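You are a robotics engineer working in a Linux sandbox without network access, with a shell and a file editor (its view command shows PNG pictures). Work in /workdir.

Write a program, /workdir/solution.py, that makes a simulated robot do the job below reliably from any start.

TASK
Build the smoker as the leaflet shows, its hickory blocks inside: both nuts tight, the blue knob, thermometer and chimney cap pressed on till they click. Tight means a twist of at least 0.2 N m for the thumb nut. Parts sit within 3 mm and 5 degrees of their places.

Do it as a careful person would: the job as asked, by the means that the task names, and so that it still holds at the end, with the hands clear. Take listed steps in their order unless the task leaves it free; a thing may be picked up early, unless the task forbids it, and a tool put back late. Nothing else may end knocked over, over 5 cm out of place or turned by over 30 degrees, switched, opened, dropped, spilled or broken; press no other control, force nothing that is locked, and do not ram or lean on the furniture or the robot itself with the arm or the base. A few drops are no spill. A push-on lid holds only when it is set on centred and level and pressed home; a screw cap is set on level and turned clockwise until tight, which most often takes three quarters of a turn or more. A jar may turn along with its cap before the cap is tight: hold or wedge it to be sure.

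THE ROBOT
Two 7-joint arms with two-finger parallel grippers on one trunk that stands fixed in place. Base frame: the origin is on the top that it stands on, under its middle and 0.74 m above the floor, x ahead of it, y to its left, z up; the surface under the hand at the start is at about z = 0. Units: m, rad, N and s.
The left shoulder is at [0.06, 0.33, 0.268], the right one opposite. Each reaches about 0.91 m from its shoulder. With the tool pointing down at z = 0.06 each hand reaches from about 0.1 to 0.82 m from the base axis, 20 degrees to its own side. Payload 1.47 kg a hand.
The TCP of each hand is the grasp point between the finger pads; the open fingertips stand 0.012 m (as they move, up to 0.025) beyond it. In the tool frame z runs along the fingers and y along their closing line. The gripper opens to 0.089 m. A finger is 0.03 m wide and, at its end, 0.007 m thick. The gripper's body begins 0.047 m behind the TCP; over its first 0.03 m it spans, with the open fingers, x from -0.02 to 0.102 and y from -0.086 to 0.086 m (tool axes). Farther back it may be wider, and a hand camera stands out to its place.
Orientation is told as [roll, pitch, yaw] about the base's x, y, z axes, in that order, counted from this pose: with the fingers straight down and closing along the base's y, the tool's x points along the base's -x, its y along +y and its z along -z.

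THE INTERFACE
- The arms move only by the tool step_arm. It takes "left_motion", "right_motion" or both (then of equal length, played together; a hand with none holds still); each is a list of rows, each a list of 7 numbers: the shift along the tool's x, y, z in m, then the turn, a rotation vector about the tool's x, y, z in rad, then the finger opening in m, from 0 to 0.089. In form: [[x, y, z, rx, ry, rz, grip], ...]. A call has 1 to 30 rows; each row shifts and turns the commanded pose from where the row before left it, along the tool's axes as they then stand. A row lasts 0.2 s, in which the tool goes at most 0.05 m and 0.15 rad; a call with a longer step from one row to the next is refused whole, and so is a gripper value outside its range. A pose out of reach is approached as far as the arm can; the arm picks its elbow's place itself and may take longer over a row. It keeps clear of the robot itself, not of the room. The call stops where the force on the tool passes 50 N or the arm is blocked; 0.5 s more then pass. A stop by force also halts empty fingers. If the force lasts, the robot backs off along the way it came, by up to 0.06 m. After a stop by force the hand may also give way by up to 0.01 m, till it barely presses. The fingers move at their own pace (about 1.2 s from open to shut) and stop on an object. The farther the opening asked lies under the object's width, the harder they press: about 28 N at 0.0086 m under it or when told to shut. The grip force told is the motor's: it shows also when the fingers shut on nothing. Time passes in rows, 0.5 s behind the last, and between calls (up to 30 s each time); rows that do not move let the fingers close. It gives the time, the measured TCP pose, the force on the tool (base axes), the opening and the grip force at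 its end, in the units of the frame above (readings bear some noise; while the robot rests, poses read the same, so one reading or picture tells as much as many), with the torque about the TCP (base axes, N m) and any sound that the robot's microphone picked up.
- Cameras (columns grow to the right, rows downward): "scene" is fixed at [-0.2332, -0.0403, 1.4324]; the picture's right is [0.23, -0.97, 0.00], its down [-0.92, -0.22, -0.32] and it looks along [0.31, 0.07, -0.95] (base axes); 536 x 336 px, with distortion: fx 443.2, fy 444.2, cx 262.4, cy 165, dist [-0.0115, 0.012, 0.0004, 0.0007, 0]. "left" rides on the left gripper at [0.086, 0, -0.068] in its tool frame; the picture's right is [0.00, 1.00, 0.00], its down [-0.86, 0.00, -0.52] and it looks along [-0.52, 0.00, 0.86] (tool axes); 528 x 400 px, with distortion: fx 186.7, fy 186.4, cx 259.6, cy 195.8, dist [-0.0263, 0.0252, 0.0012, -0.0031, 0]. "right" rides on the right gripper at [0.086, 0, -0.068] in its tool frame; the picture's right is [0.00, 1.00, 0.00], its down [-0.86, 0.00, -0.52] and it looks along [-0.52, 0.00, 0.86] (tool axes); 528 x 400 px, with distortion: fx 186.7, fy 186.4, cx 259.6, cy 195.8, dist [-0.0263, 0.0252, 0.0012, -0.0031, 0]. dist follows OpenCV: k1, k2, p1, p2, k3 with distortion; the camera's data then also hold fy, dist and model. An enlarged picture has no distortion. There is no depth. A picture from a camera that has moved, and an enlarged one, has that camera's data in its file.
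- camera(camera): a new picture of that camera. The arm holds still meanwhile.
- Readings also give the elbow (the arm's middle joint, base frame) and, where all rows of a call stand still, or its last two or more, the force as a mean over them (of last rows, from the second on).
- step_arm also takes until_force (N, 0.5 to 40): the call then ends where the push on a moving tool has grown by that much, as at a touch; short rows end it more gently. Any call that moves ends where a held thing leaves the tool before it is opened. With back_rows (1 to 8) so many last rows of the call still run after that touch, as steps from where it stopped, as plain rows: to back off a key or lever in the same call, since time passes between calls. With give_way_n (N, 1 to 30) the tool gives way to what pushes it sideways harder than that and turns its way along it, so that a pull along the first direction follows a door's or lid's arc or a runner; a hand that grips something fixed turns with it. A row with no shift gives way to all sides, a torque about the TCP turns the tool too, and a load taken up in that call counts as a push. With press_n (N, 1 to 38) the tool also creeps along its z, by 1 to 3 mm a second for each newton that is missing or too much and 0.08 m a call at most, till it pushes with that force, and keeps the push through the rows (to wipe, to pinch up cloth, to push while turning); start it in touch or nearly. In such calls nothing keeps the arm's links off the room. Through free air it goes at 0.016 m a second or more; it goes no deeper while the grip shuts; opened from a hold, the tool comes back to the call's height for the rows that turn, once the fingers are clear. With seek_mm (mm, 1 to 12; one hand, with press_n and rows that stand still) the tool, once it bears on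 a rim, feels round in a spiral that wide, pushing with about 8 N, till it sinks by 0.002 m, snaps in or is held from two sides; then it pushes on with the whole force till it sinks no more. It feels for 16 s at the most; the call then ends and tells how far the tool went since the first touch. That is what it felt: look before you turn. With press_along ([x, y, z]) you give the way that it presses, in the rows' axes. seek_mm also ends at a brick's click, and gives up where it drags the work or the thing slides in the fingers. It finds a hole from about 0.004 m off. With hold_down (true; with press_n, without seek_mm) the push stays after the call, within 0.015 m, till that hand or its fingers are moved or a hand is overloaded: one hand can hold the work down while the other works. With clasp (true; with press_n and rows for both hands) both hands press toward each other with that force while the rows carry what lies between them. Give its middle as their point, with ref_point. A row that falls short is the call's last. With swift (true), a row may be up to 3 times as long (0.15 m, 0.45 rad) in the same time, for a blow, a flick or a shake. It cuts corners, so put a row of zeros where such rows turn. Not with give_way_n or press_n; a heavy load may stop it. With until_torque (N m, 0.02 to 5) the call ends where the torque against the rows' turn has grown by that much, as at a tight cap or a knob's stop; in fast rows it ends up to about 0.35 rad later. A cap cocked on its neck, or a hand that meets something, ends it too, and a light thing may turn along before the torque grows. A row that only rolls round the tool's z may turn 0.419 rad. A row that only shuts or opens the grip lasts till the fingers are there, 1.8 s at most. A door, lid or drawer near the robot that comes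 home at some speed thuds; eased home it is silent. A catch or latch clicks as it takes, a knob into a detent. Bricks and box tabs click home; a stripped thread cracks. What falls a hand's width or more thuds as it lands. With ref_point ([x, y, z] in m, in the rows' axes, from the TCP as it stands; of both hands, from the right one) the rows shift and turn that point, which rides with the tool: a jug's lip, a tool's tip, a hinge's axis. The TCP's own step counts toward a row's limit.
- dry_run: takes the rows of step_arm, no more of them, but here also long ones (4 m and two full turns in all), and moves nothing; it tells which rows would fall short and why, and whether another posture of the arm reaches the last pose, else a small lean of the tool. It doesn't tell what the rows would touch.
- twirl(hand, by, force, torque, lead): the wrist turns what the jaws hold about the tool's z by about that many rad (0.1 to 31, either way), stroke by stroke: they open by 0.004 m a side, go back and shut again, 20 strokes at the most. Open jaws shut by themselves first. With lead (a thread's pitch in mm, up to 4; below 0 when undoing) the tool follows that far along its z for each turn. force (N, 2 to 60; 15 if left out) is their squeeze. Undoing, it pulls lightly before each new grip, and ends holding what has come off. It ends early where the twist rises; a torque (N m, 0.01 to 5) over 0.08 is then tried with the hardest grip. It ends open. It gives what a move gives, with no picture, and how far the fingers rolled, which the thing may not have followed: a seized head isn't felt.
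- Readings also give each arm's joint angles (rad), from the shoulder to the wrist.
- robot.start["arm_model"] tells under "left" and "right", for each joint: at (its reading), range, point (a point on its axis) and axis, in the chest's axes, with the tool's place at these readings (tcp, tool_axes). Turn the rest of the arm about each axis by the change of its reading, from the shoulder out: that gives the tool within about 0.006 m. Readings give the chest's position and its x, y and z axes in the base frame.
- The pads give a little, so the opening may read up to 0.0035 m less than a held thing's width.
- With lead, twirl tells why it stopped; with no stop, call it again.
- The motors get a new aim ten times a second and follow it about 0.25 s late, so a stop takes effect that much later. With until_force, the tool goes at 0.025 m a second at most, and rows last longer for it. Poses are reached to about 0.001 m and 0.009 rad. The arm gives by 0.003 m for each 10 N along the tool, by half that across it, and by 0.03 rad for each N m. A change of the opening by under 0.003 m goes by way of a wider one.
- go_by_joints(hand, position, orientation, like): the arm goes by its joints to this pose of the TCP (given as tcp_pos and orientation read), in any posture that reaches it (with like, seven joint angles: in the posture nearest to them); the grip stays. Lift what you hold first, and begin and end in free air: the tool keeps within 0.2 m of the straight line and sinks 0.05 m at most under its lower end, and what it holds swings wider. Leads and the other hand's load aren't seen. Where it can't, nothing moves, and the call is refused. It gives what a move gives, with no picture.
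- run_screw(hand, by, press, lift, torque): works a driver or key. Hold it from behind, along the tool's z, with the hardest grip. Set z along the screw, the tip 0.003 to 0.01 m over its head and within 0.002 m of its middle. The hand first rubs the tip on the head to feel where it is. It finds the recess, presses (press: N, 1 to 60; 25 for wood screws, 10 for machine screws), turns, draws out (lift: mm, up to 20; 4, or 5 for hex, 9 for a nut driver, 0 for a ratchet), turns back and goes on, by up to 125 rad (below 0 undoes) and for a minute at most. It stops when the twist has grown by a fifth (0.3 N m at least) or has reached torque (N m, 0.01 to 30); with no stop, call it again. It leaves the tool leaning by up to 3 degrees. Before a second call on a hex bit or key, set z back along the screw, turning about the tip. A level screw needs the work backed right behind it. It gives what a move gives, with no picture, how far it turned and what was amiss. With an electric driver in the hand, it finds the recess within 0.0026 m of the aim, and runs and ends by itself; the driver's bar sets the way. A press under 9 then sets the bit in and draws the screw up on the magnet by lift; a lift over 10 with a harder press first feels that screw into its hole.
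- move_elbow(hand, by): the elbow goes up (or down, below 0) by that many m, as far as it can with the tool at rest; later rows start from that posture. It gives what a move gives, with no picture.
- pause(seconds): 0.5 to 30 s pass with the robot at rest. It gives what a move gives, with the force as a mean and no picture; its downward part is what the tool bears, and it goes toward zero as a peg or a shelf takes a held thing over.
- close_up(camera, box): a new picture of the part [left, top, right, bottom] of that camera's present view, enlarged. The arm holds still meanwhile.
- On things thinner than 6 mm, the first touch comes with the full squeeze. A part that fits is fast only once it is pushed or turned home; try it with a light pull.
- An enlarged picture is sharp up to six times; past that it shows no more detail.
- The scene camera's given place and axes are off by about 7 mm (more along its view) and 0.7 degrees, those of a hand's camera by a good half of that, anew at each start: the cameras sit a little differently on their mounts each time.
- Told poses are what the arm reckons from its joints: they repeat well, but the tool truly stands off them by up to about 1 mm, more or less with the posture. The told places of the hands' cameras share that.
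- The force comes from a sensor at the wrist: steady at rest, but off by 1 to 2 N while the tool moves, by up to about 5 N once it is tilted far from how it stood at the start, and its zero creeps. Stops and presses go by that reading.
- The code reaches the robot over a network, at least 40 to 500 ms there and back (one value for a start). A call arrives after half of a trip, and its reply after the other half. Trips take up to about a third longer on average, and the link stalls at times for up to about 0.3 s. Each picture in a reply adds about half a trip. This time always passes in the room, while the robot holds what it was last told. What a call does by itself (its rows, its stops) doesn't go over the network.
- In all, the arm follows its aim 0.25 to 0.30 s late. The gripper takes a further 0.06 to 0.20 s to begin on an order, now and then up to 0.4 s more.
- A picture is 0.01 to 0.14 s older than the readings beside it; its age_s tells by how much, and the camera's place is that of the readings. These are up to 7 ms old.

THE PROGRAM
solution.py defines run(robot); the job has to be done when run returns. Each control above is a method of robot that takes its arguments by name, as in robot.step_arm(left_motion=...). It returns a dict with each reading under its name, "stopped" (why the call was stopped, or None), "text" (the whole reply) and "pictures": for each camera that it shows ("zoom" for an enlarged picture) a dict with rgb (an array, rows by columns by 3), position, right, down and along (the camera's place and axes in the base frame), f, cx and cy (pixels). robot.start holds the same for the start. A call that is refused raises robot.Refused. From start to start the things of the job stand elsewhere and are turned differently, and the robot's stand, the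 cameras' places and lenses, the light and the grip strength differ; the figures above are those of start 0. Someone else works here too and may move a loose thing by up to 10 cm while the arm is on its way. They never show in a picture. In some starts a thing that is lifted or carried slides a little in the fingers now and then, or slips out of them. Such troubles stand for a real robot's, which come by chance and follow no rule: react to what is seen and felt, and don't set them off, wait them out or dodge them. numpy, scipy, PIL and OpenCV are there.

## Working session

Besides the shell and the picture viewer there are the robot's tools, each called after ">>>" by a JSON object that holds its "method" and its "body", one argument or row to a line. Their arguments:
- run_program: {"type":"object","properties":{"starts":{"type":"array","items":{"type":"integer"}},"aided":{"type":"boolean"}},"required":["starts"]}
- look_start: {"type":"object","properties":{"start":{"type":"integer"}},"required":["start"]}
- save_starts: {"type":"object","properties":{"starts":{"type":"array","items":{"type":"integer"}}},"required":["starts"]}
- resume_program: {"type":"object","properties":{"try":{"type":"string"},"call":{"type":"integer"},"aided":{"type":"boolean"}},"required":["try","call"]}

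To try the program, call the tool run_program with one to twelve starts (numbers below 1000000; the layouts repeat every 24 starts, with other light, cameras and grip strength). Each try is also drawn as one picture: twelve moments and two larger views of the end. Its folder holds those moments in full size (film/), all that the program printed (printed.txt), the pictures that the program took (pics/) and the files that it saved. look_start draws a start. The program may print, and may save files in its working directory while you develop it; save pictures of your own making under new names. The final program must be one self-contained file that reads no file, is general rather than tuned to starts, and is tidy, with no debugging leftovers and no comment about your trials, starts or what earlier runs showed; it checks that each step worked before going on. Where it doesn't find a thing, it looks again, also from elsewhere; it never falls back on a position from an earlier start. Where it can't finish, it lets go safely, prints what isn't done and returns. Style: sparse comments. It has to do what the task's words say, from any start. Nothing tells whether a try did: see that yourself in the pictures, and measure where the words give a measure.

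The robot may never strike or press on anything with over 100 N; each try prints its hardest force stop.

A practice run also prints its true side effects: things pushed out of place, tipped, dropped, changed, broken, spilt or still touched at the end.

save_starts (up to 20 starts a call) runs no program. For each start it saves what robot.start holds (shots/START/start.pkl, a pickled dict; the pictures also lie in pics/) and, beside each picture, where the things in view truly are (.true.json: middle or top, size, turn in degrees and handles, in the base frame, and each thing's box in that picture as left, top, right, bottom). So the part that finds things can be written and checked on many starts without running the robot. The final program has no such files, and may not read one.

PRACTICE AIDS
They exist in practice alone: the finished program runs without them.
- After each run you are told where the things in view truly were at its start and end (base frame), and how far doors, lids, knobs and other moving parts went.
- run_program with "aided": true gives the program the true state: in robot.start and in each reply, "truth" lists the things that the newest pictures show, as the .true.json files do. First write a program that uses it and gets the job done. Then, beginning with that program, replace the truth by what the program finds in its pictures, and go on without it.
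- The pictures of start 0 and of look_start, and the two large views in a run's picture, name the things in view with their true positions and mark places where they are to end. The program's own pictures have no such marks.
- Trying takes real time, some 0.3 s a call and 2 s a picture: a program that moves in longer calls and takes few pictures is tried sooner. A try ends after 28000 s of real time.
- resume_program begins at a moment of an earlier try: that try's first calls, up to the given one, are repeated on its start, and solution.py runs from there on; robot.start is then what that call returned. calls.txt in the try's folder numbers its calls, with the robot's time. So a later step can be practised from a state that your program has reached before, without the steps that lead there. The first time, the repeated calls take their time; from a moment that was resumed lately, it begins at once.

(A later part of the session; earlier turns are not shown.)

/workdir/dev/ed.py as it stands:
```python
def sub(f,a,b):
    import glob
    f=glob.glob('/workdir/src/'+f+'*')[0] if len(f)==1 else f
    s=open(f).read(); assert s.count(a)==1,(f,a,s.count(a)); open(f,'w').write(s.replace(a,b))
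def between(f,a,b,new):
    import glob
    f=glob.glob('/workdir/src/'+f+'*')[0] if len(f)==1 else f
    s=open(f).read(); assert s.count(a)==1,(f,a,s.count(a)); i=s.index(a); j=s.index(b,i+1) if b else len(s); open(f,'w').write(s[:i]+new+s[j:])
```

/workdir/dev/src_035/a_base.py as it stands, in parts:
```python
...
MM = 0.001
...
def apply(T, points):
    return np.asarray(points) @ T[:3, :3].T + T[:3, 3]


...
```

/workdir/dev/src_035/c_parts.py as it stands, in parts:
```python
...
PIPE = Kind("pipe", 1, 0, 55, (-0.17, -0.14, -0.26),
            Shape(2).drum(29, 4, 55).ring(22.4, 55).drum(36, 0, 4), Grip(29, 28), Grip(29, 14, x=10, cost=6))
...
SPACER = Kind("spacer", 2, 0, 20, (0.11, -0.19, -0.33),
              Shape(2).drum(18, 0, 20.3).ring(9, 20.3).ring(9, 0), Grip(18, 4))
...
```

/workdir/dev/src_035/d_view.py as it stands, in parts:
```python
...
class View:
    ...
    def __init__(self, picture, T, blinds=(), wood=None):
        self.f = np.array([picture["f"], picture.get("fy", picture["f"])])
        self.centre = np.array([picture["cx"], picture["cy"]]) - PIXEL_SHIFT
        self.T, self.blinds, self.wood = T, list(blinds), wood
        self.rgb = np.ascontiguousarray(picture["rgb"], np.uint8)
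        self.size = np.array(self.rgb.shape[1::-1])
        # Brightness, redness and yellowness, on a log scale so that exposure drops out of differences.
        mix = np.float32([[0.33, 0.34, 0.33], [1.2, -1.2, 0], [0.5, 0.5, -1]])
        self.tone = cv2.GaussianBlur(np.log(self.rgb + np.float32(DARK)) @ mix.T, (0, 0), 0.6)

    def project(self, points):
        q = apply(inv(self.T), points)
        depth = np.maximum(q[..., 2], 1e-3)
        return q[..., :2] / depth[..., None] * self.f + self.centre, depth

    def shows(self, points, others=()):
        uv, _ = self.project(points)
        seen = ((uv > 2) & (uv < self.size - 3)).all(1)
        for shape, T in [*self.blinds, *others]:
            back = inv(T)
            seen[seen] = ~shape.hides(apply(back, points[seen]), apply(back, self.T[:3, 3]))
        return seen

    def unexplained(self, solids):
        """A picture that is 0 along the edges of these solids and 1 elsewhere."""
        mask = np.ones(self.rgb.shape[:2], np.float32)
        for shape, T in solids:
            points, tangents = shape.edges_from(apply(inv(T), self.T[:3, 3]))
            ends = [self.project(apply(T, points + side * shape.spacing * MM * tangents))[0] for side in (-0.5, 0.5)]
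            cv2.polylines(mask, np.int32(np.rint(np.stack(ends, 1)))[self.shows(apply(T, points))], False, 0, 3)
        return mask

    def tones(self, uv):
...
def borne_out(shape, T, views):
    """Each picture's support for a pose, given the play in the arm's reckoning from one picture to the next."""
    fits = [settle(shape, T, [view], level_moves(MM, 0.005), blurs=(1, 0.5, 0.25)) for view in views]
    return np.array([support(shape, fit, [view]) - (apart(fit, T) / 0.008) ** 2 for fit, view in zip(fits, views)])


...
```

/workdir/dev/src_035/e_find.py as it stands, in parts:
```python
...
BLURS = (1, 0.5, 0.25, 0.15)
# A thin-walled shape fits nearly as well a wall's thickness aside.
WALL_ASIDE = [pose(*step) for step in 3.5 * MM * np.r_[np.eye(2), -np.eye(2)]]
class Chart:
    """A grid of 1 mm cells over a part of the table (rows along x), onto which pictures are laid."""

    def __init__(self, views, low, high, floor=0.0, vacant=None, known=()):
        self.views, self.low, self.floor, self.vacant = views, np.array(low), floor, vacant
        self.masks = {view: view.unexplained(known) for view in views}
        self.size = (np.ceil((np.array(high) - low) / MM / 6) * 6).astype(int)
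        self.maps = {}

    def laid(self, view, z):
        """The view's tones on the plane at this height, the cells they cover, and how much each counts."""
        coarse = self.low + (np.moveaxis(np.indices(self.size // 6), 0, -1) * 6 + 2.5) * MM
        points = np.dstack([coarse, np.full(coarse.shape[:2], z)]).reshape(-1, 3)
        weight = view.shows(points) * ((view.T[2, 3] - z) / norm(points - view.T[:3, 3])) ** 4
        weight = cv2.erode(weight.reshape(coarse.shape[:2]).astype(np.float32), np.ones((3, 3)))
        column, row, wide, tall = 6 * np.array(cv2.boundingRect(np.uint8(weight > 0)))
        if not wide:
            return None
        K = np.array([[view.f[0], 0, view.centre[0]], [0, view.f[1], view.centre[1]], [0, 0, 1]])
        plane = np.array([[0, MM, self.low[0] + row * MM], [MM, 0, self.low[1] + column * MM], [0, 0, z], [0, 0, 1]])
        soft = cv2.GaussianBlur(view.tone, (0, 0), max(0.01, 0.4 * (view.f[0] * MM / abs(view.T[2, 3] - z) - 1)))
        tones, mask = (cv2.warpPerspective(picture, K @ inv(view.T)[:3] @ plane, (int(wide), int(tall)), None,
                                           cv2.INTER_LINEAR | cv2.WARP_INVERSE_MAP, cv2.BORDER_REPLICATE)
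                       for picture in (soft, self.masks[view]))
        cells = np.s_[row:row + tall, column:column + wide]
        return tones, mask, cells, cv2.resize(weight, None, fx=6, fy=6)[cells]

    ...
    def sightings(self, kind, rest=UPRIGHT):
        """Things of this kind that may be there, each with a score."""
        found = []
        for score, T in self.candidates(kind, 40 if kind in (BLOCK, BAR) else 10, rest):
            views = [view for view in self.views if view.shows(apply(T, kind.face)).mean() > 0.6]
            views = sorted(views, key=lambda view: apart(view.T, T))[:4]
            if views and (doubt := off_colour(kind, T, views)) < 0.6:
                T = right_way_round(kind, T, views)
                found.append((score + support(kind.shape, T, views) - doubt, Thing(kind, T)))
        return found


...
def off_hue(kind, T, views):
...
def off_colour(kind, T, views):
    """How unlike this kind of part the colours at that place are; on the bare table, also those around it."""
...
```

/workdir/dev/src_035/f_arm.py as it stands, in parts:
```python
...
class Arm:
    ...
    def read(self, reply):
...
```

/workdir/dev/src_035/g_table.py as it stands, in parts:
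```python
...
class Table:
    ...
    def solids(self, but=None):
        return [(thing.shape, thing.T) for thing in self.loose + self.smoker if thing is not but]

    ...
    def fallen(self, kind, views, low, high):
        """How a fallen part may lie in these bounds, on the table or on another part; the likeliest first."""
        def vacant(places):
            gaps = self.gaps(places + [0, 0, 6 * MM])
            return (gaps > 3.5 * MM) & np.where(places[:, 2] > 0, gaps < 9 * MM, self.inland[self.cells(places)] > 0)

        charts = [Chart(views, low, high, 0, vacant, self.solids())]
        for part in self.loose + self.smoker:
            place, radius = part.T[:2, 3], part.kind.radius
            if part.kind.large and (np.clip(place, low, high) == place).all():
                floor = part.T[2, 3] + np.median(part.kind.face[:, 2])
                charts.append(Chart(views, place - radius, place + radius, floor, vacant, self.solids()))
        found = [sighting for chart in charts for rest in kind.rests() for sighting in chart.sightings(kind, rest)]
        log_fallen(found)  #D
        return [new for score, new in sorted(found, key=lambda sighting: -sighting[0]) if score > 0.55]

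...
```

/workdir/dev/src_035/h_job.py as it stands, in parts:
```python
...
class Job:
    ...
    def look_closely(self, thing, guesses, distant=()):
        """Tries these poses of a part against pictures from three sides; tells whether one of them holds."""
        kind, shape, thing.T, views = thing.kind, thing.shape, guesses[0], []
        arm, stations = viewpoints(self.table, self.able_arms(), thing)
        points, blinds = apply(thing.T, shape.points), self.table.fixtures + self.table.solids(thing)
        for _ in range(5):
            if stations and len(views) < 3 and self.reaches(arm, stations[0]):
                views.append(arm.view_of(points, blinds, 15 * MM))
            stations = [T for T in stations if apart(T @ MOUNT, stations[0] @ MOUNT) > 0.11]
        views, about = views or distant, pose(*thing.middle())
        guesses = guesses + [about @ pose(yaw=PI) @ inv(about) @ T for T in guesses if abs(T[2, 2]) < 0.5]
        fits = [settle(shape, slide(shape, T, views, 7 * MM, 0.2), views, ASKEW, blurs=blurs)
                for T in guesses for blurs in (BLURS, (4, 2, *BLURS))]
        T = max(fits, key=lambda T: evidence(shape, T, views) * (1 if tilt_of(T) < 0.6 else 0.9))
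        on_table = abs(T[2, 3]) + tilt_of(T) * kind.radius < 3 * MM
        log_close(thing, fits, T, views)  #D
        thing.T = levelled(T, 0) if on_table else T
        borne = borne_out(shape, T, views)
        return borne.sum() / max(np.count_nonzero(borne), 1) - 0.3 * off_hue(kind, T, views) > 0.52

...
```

View /tmp/o.png

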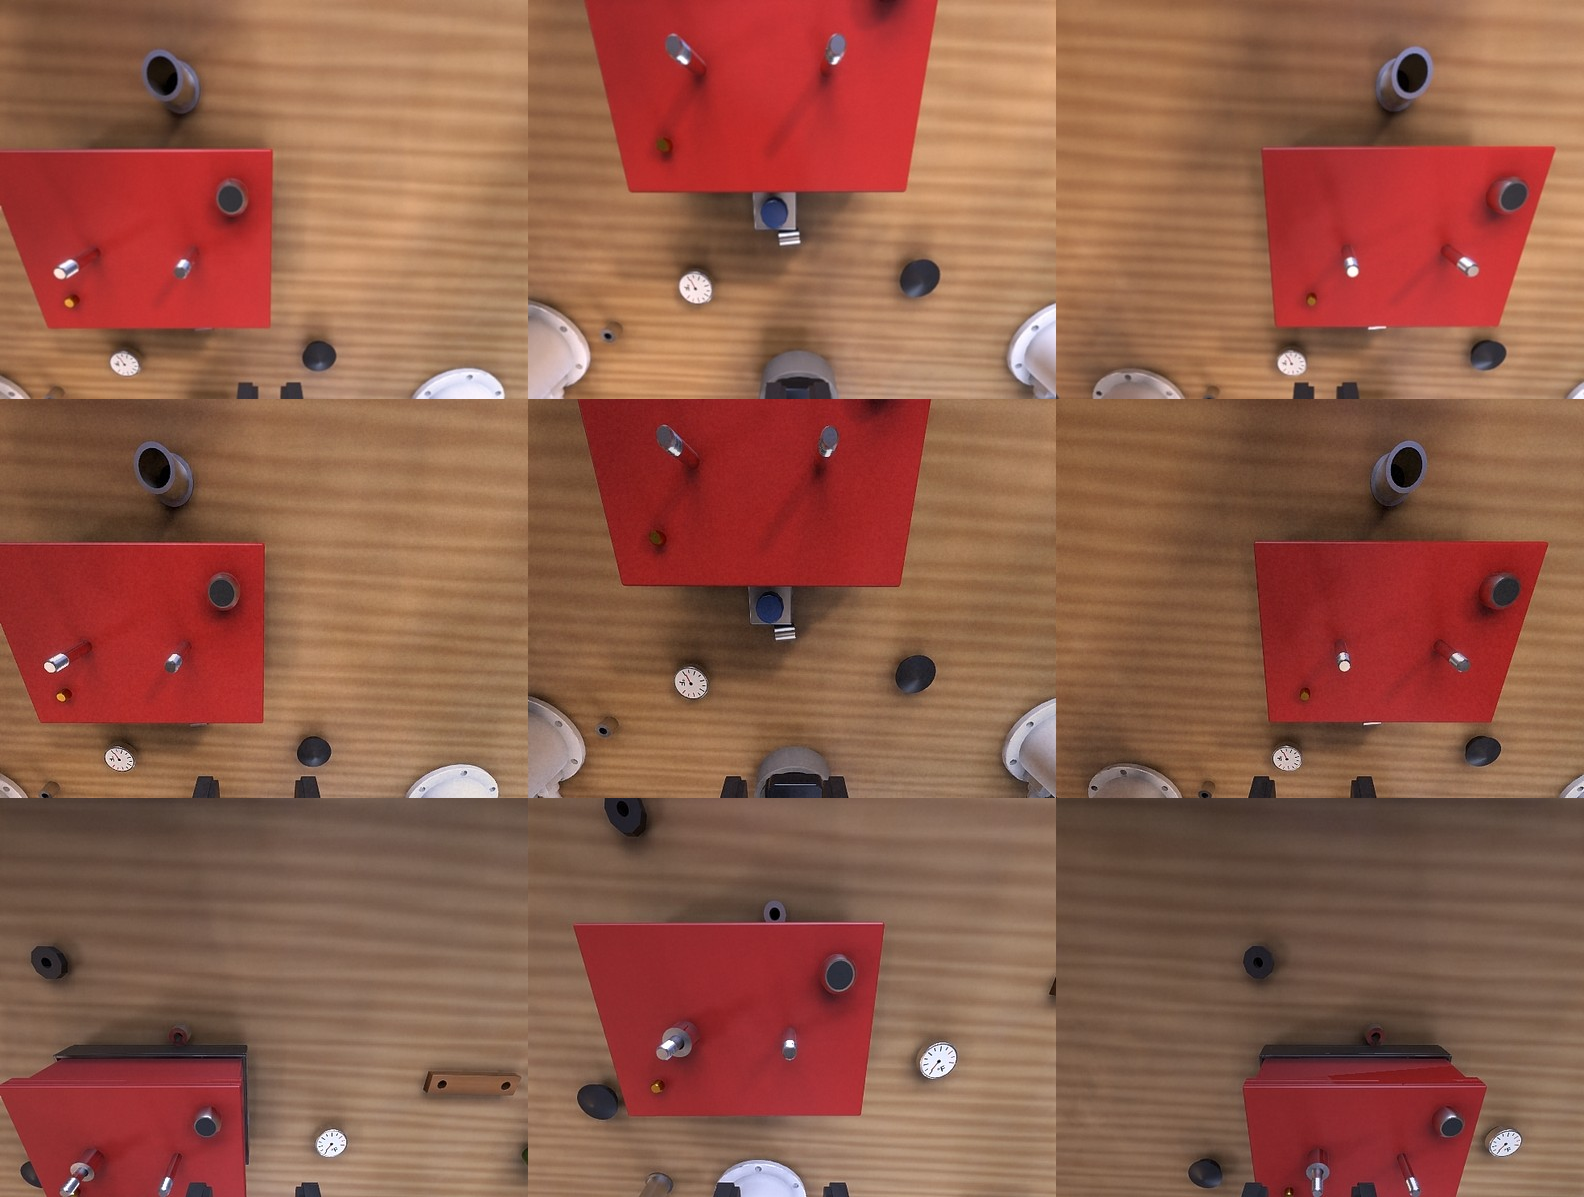

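```bash
cd /workdir && cat dev/fallbed.py; python3 - <<'E'
exec(open('dev/ed.py').read())
sub('d','''[self.shows(apply(T, points))], False, 0, 3)''','''[self.shows(apply(T, points), solids)], False, 0, 3)''')
sub('d','''            ends = [self.project(apply(T, points + side * shape.spacing * MM * tangents))[0] for side in (-0.5, 0.5)]
            cv2.polylines(mask, np.int32(np.rint(np.stack(ends, 1)))[self.shows(apply(T, points), solids)], False, 0, 3)
        return mask
''','''            ends = [self.project(apply(T, points + side * shape.spacing * MM * tangents))[0] for side in (-0.5, 0.5)]
            cv2.polylines(view.mask, np.int32(np.rint(np.stack(ends, 1)))[view.shows(apply(T, points))], False, 0, 3)
        return view
''')
sub('d','''    def unexplained(self, solids):
        """A picture that is 0 along the edges of these solids and 1 elsewhere."""
        mask = np.ones(self.rgb.shape[:2], np.float32)
''','''    def beyond(self, solids):
        """This view for seeking anything but these solids: they hide what is behind, and their edges are masked."""
        view = copy(self)
        view.blinds, view.mask, view.plain = self.blinds + solids, self.mask.copy(), self
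''')
sub('d','''        self.size = np.array(self.rgb.shape[1::-1])
''','''        self.size = np.array(self.rgb.shape[1::-1])
        self.mask, self.plain = np.ones(self.rgb.shape[:2], np.float32), self
''')
sub('e','''floor=0.0, vacant=None, known=()):''','''floor=0.0, vacant=None):''')
sub('e','''        self.masks = {view: view.unexplained(known) for view in views}
''','')
sub('e','self.masks[view]','view.mask')
sub('e','''        weight = view.shows(points) * ((view''','''        weight = view.plain.shows(points) * ((view''')
sub('e','''        column, row, wide, tall =''','''        weight[weight > 0] *= view.shows(points[weight.ravel() > 0])
        column, row, wide, tall =''')
sub('e','''            if views and (doubt := off_colour(kind, T, views)) < 0.6:''','''            if views and (doubt := min(off_colour(kind, T, views), utmost)) < 0.6:''')
sub('e','''        found = []
        for score, T in self.candidates''','''        found, utmost = [], MIRROR_DOUBT if self.vacant and kind in SHINY else np.inf
        for score, T in self.candidates''')
sub('e','''# A thin-walled''','''# Shiny parts mirror their surroundings, so an odd colour says little against them.
SHINY = (PIPE, SPACER)
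MIRROR_DOUBT = 0.25
# A thin-walled''')
sub('g','''        charts = [Chart(views, low, high, 0, vacant, self.solids())]''','''        views = [view.beyond(self.solids()) for view in views]
        charts = [Chart(views, low, high, 0, vacant)]''')
sub('g','floor, vacant, self.solids()))','floor, vacant))')
sub('h','''        borne = borne_out(shape, T, views)
        return borne.sum() / max(np.count_nonzero(borne), 1) - 0.3 * off_hue(kind, T, views) > 0.52''','''        borne, doubt = borne_out(shape, T, views), min(off_hue(kind, T, views), MIRROR_DOUBT if kind in SHINY else 3)
        return borne.sum() / max(np.count_nonzero(borne), 1) - 0.3 * doubt > 0.52''')
E
```

```text
__name__='x'
exec(open('/workdir/dev/planbed.py').read())
def case(run,vf,name,true,moved={}):
    job=make(run); t=job.table; k=KINDS[name]
    views=[unpack(d) for d in pickle.load(open('/workdir/runs/%s/%s.pkl'%(run,vf),'rb'))]
    for n,xy in moved.items(): next(x for x in t.loose if x.kind.name==n).T=pose(*xy)
    return job,t,k,views
```

```bash
cd /workdir && wc -l src/*.py && cat dev/build.sh && cat dev/opt.txt && diff -u dev/src_035/d_view.py src/d_view.py; diff -u dev/src_035/e_find.py src/e_find.py; diff -u dev/src_035/g_table.py src/g_table.py; diff -u dev/src_035/h_job.py src/h_job.py; diff -u dev/src_035/c_parts.py src/c_parts.py
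```

```text
  100 src/a_base.py
  138 src/b_shape.py
  165 src/c_parts.py
  199 src/d_view.py
  173 src/e_find.py
  231 src/f_arm.py
  248 src/g_table.py
  591 src/h_job.py
 1845 total
#!/bin/bash
# build.sh [final]
cd /workdir
if [ "$1" = final ]; then cat src/*.py | grep -v '#D$' > solution.py; else cat src/*.py dev/hooks.py > solution.py; fi
python3 -c "import ast;ast.parse(open('solution.py').read())" && wc -l solution.py
{}
--- dev/src_035/d_view.py	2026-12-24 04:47:20.967648059 +0000
+++ src/d_view.py	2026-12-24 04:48:27.013498459 +0000
@@ -10,6 +10,7 @@
         self.T, self.blinds, self.wood = T, list(blinds), wood
         self.rgb = np.ascontiguousarray(picture["rgb"], np.uint8)
         self.size = np.array(self.rgb.shape[1::-1])
+        self.mask, self.plain = np.ones(self.rgb.shape[:2], np.float32), self
         # Brightness, redness and yellowness, on a log scale so that exposure drops out of differences.
         mix = np.float32([[0.33, 0.34, 0.33], [1.2, -1.2, 0], [0.5, 0.5, -1]])
         self.tone = cv2.GaussianBlur(np.log(self.rgb + np.float32(DARK)) @ mix.T, (0, 0), 0.6)
@@ -27,14 +28,15 @@
             seen[seen] = ~shape.hides(apply(back, points[seen]), apply(back, self.T[:3, 3]))
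         return seen
 
-    def unexplained(self, solids):
-        """A picture that is 0 along the edges of these solids and 1 elsewhere."""
-        mask = np.ones(self.rgb.shape[:2], np.float32)
+    def beyond(self, solids):
+        """This view for seeking anything but these solids: they hide what is behind, and their edges are masked."""
+        view = copy(self)
+        view.blinds, view.mask, view.plain = self.blinds + solids, self.mask.copy(), self
         for shape, T in solids:
             points, tangents = shape.edges_from(apply(inv(T), self.T[:3, 3]))
             ends = [self.project(apply(T, points + side * shape.spacing * MM * tangents))[0] for side in (-0.5, 0.5)]
-            cv2.polylines(mask, np.int32(np.rint(np.stack(ends, 1)))[self.shows(apply(T, points))], False, 0, 3)
-        return mask
+            cv2.polylines(view.mask, np.int32(np.rint(np.stack(ends, 1)))[view.shows(apply(T, points))], False, 0, 3)
+        return view
 
     def tones(self, uv):
         return cv2.remap(self.tone, uv.astype(np.float32), None, cv2.INTER_LINEAR, borderMode=cv2.BORDER_REPLICATE)
--- dev/src_035/e_find.py	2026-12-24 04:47:20.967696709 +0000
+++ src/e_find.py	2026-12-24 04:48:27.014452700 +0000
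@@ -5,6 +5,9 @@
 LYING = level_moves(3 * MM, 0.1)
 ASKEW = np.diag([3 * MM, 3 * MM, 2 * MM, 0.05, 0.05, 0.1])
 BLURS = (1, 0.5, 0.25, 0.15)
+# Shiny parts mirror their surroundings, so an odd colour says little against them.
+SHINY = (PIPE, SPACER)
+MIRROR_DOUBT = 0.25
 # A thin-walled shape fits nearly as well a wall's thickness aside.
 WALL_ASIDE = [pose(*step) for step in 3.5 * MM * np.r_[np.eye(2), -np.eye(2)]]
 
@@ -12,9 +15,8 @@
 class Chart:
     """A grid of 1 mm cells over a part of the table (rows along x), onto which pictures are laid."""
 
-    def __init__(self, views, low, high, floor=0.0, vacant=None, known=()):
+    def __init__(self, views, low, high, floor=0.0, vacant=None):
         self.views, self.low, self.floor, self.vacant = views, np.array(low), floor, vacant
-        self.masks = {view: view.unexplained(known) for view in views}
         self.size = (np.ceil((np.array(high) - low) / MM / 6) * 6).astype(int)
         self.maps = {}
 
@@ -22,8 +24,9 @@
         """The view's tones on the plane at this height, the cells they cover, and how much each counts."""
         coarse = self.low + (np.moveaxis(np.indices(self.size // 6), 0, -1) * 6 + 2.5) * MM
         points = np.dstack([coarse, np.full(coarse.shape[:2], z)]).reshape(-1, 3)
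-        weight = view.shows(points) * ((view.T[2, 3] - z) / norm(points - view.T[:3, 3])) ** 4
+        weight = view.plain.shows(points) * ((view.T[2, 3] - z) / norm(points - view.T[:3, 3])) ** 4
         weight = cv2.erode(weight.reshape(coarse.shape[:2]).astype(np.float32), np.ones((3, 3)))
+        weight[weight > 0] *= view.shows(points[weight.ravel() > 0])
         column, row, wide, tall = 6 * np.array(cv2.boundingRect(np.uint8(weight > 0)))
         if not wide:
             return None
@@ -32,7 +35,7 @@
         soft = cv2.GaussianBlur(view.tone, (0, 0), max(0.01, 0.4 * (view.f[0] * MM / abs(view.T[2, 3] - z) - 1)))
         tones, mask = (cv2.warpPerspective(picture, K @ inv(view.T)[:3] @ plane, (int(wide), int(tall)), None,
                                            cv2.INTER_LINEAR | cv2.WARP_INVERSE_MAP, cv2.BORDER_REPLICATE)
-                       for picture in (soft, self.masks[view]))
+                       for picture in (soft, view.mask))
         cells = np.s_[row:row + tall, column:column + wide]
         return tones, mask, cells, cv2.resize(weight, None, fx=6, fy=6)[cells]
 
@@ -74,11 +77,11 @@
 
     def sightings(self, kind, rest=UPRIGHT):
         """Things of this kind that may be there, each with a score."""
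-        found = []
+        found, utmost = [], MIRROR_DOUBT if self.vacant and kind in SHINY else np.inf
         for score, T in self.candidates(kind, 40 if kind in (BLOCK, BAR) else 10, rest):
             views = [view for view in self.views if view.shows(apply(T, kind.face)).mean() > 0.6]
             views = sorted(views, key=lambda view: apart(view.T, T))[:4]
-            if views and (doubt := off_colour(kind, T, views)) < 0.6:
+            if views and (doubt := min(off_colour(kind, T, views), utmost)) < 0.6:
                 T = right_way_round(kind, T, views)
                 found.append((score + support(kind.shape, T, views) - doubt, Thing(kind, T)))
         return found
--- dev/src_035/g_table.py	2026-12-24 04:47:20.967724149 +0000
+++ src/g_table.py	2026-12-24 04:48:27.014915860 +0000
@@ -72,12 +72,13 @@
             gaps = self.gaps(places + [0, 0, 6 * MM])
             return (gaps > 3.5 * MM) & np.where(places[:, 2] > 0, gaps < 9 * MM, self.inland[self.cells(places)] > 0)
 
-        charts = [Chart(views, low, high, 0, vacant, self.solids())]
+        views = [view.beyond(self.solids()) for view in views]
+        charts = [Chart(views, low, high, 0, vacant)]
         for part in self.loose + self.smoker:
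             place, radius = part.T[:2, 3], part.kind.radius
             if part.kind.large and (np.clip(place, low, high) == place).all():
                 floor = part.T[2, 3] + np.median(part.kind.face[:, 2])
-                charts.append(Chart(views, place - radius, place + radius, floor, vacant, self.solids()))
+                charts.append(Chart(views, place - radius, place + radius, floor, vacant))
         found = [sighting for chart in charts for rest in kind.rests() for sighting in chart.sightings(kind, rest)]
         log_fallen(found)  #D
         return [new for score, new in sorted(found, key=lambda sighting: -sighting[0]) if score > 0.55]
--- dev/src_035/h_job.py	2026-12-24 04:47:20.967741489 +0000
+++ src/h_job.py	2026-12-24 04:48:27.015104780 +0000
@@ -258,8 +258,8 @@
         on_table = abs(T[2, 3]) + tilt_of(T) * kind.radius < 3 * MM
         log_close(thing, fits, T, views)  #D
         thing.T = levelled(T, 0) if on_table else T
-        borne = borne_out(shape, T, views)
-        return borne.sum() / max(np.count_nonzero(borne), 1) - 0.3 * off_hue(kind, T, views) > 0.52
+        borne, doubt = borne_out(shape, T, views), min(off_hue(kind, T, views), MIRROR_DOUBT if kind in SHINY else 3)
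+        return borne.sum() / max(np.count_nonzero(borne), 1) - 0.3 * doubt > 0.52
 
     def search_smoker(self):
         """Looks for the whole smoker around the place where it was last."""
```

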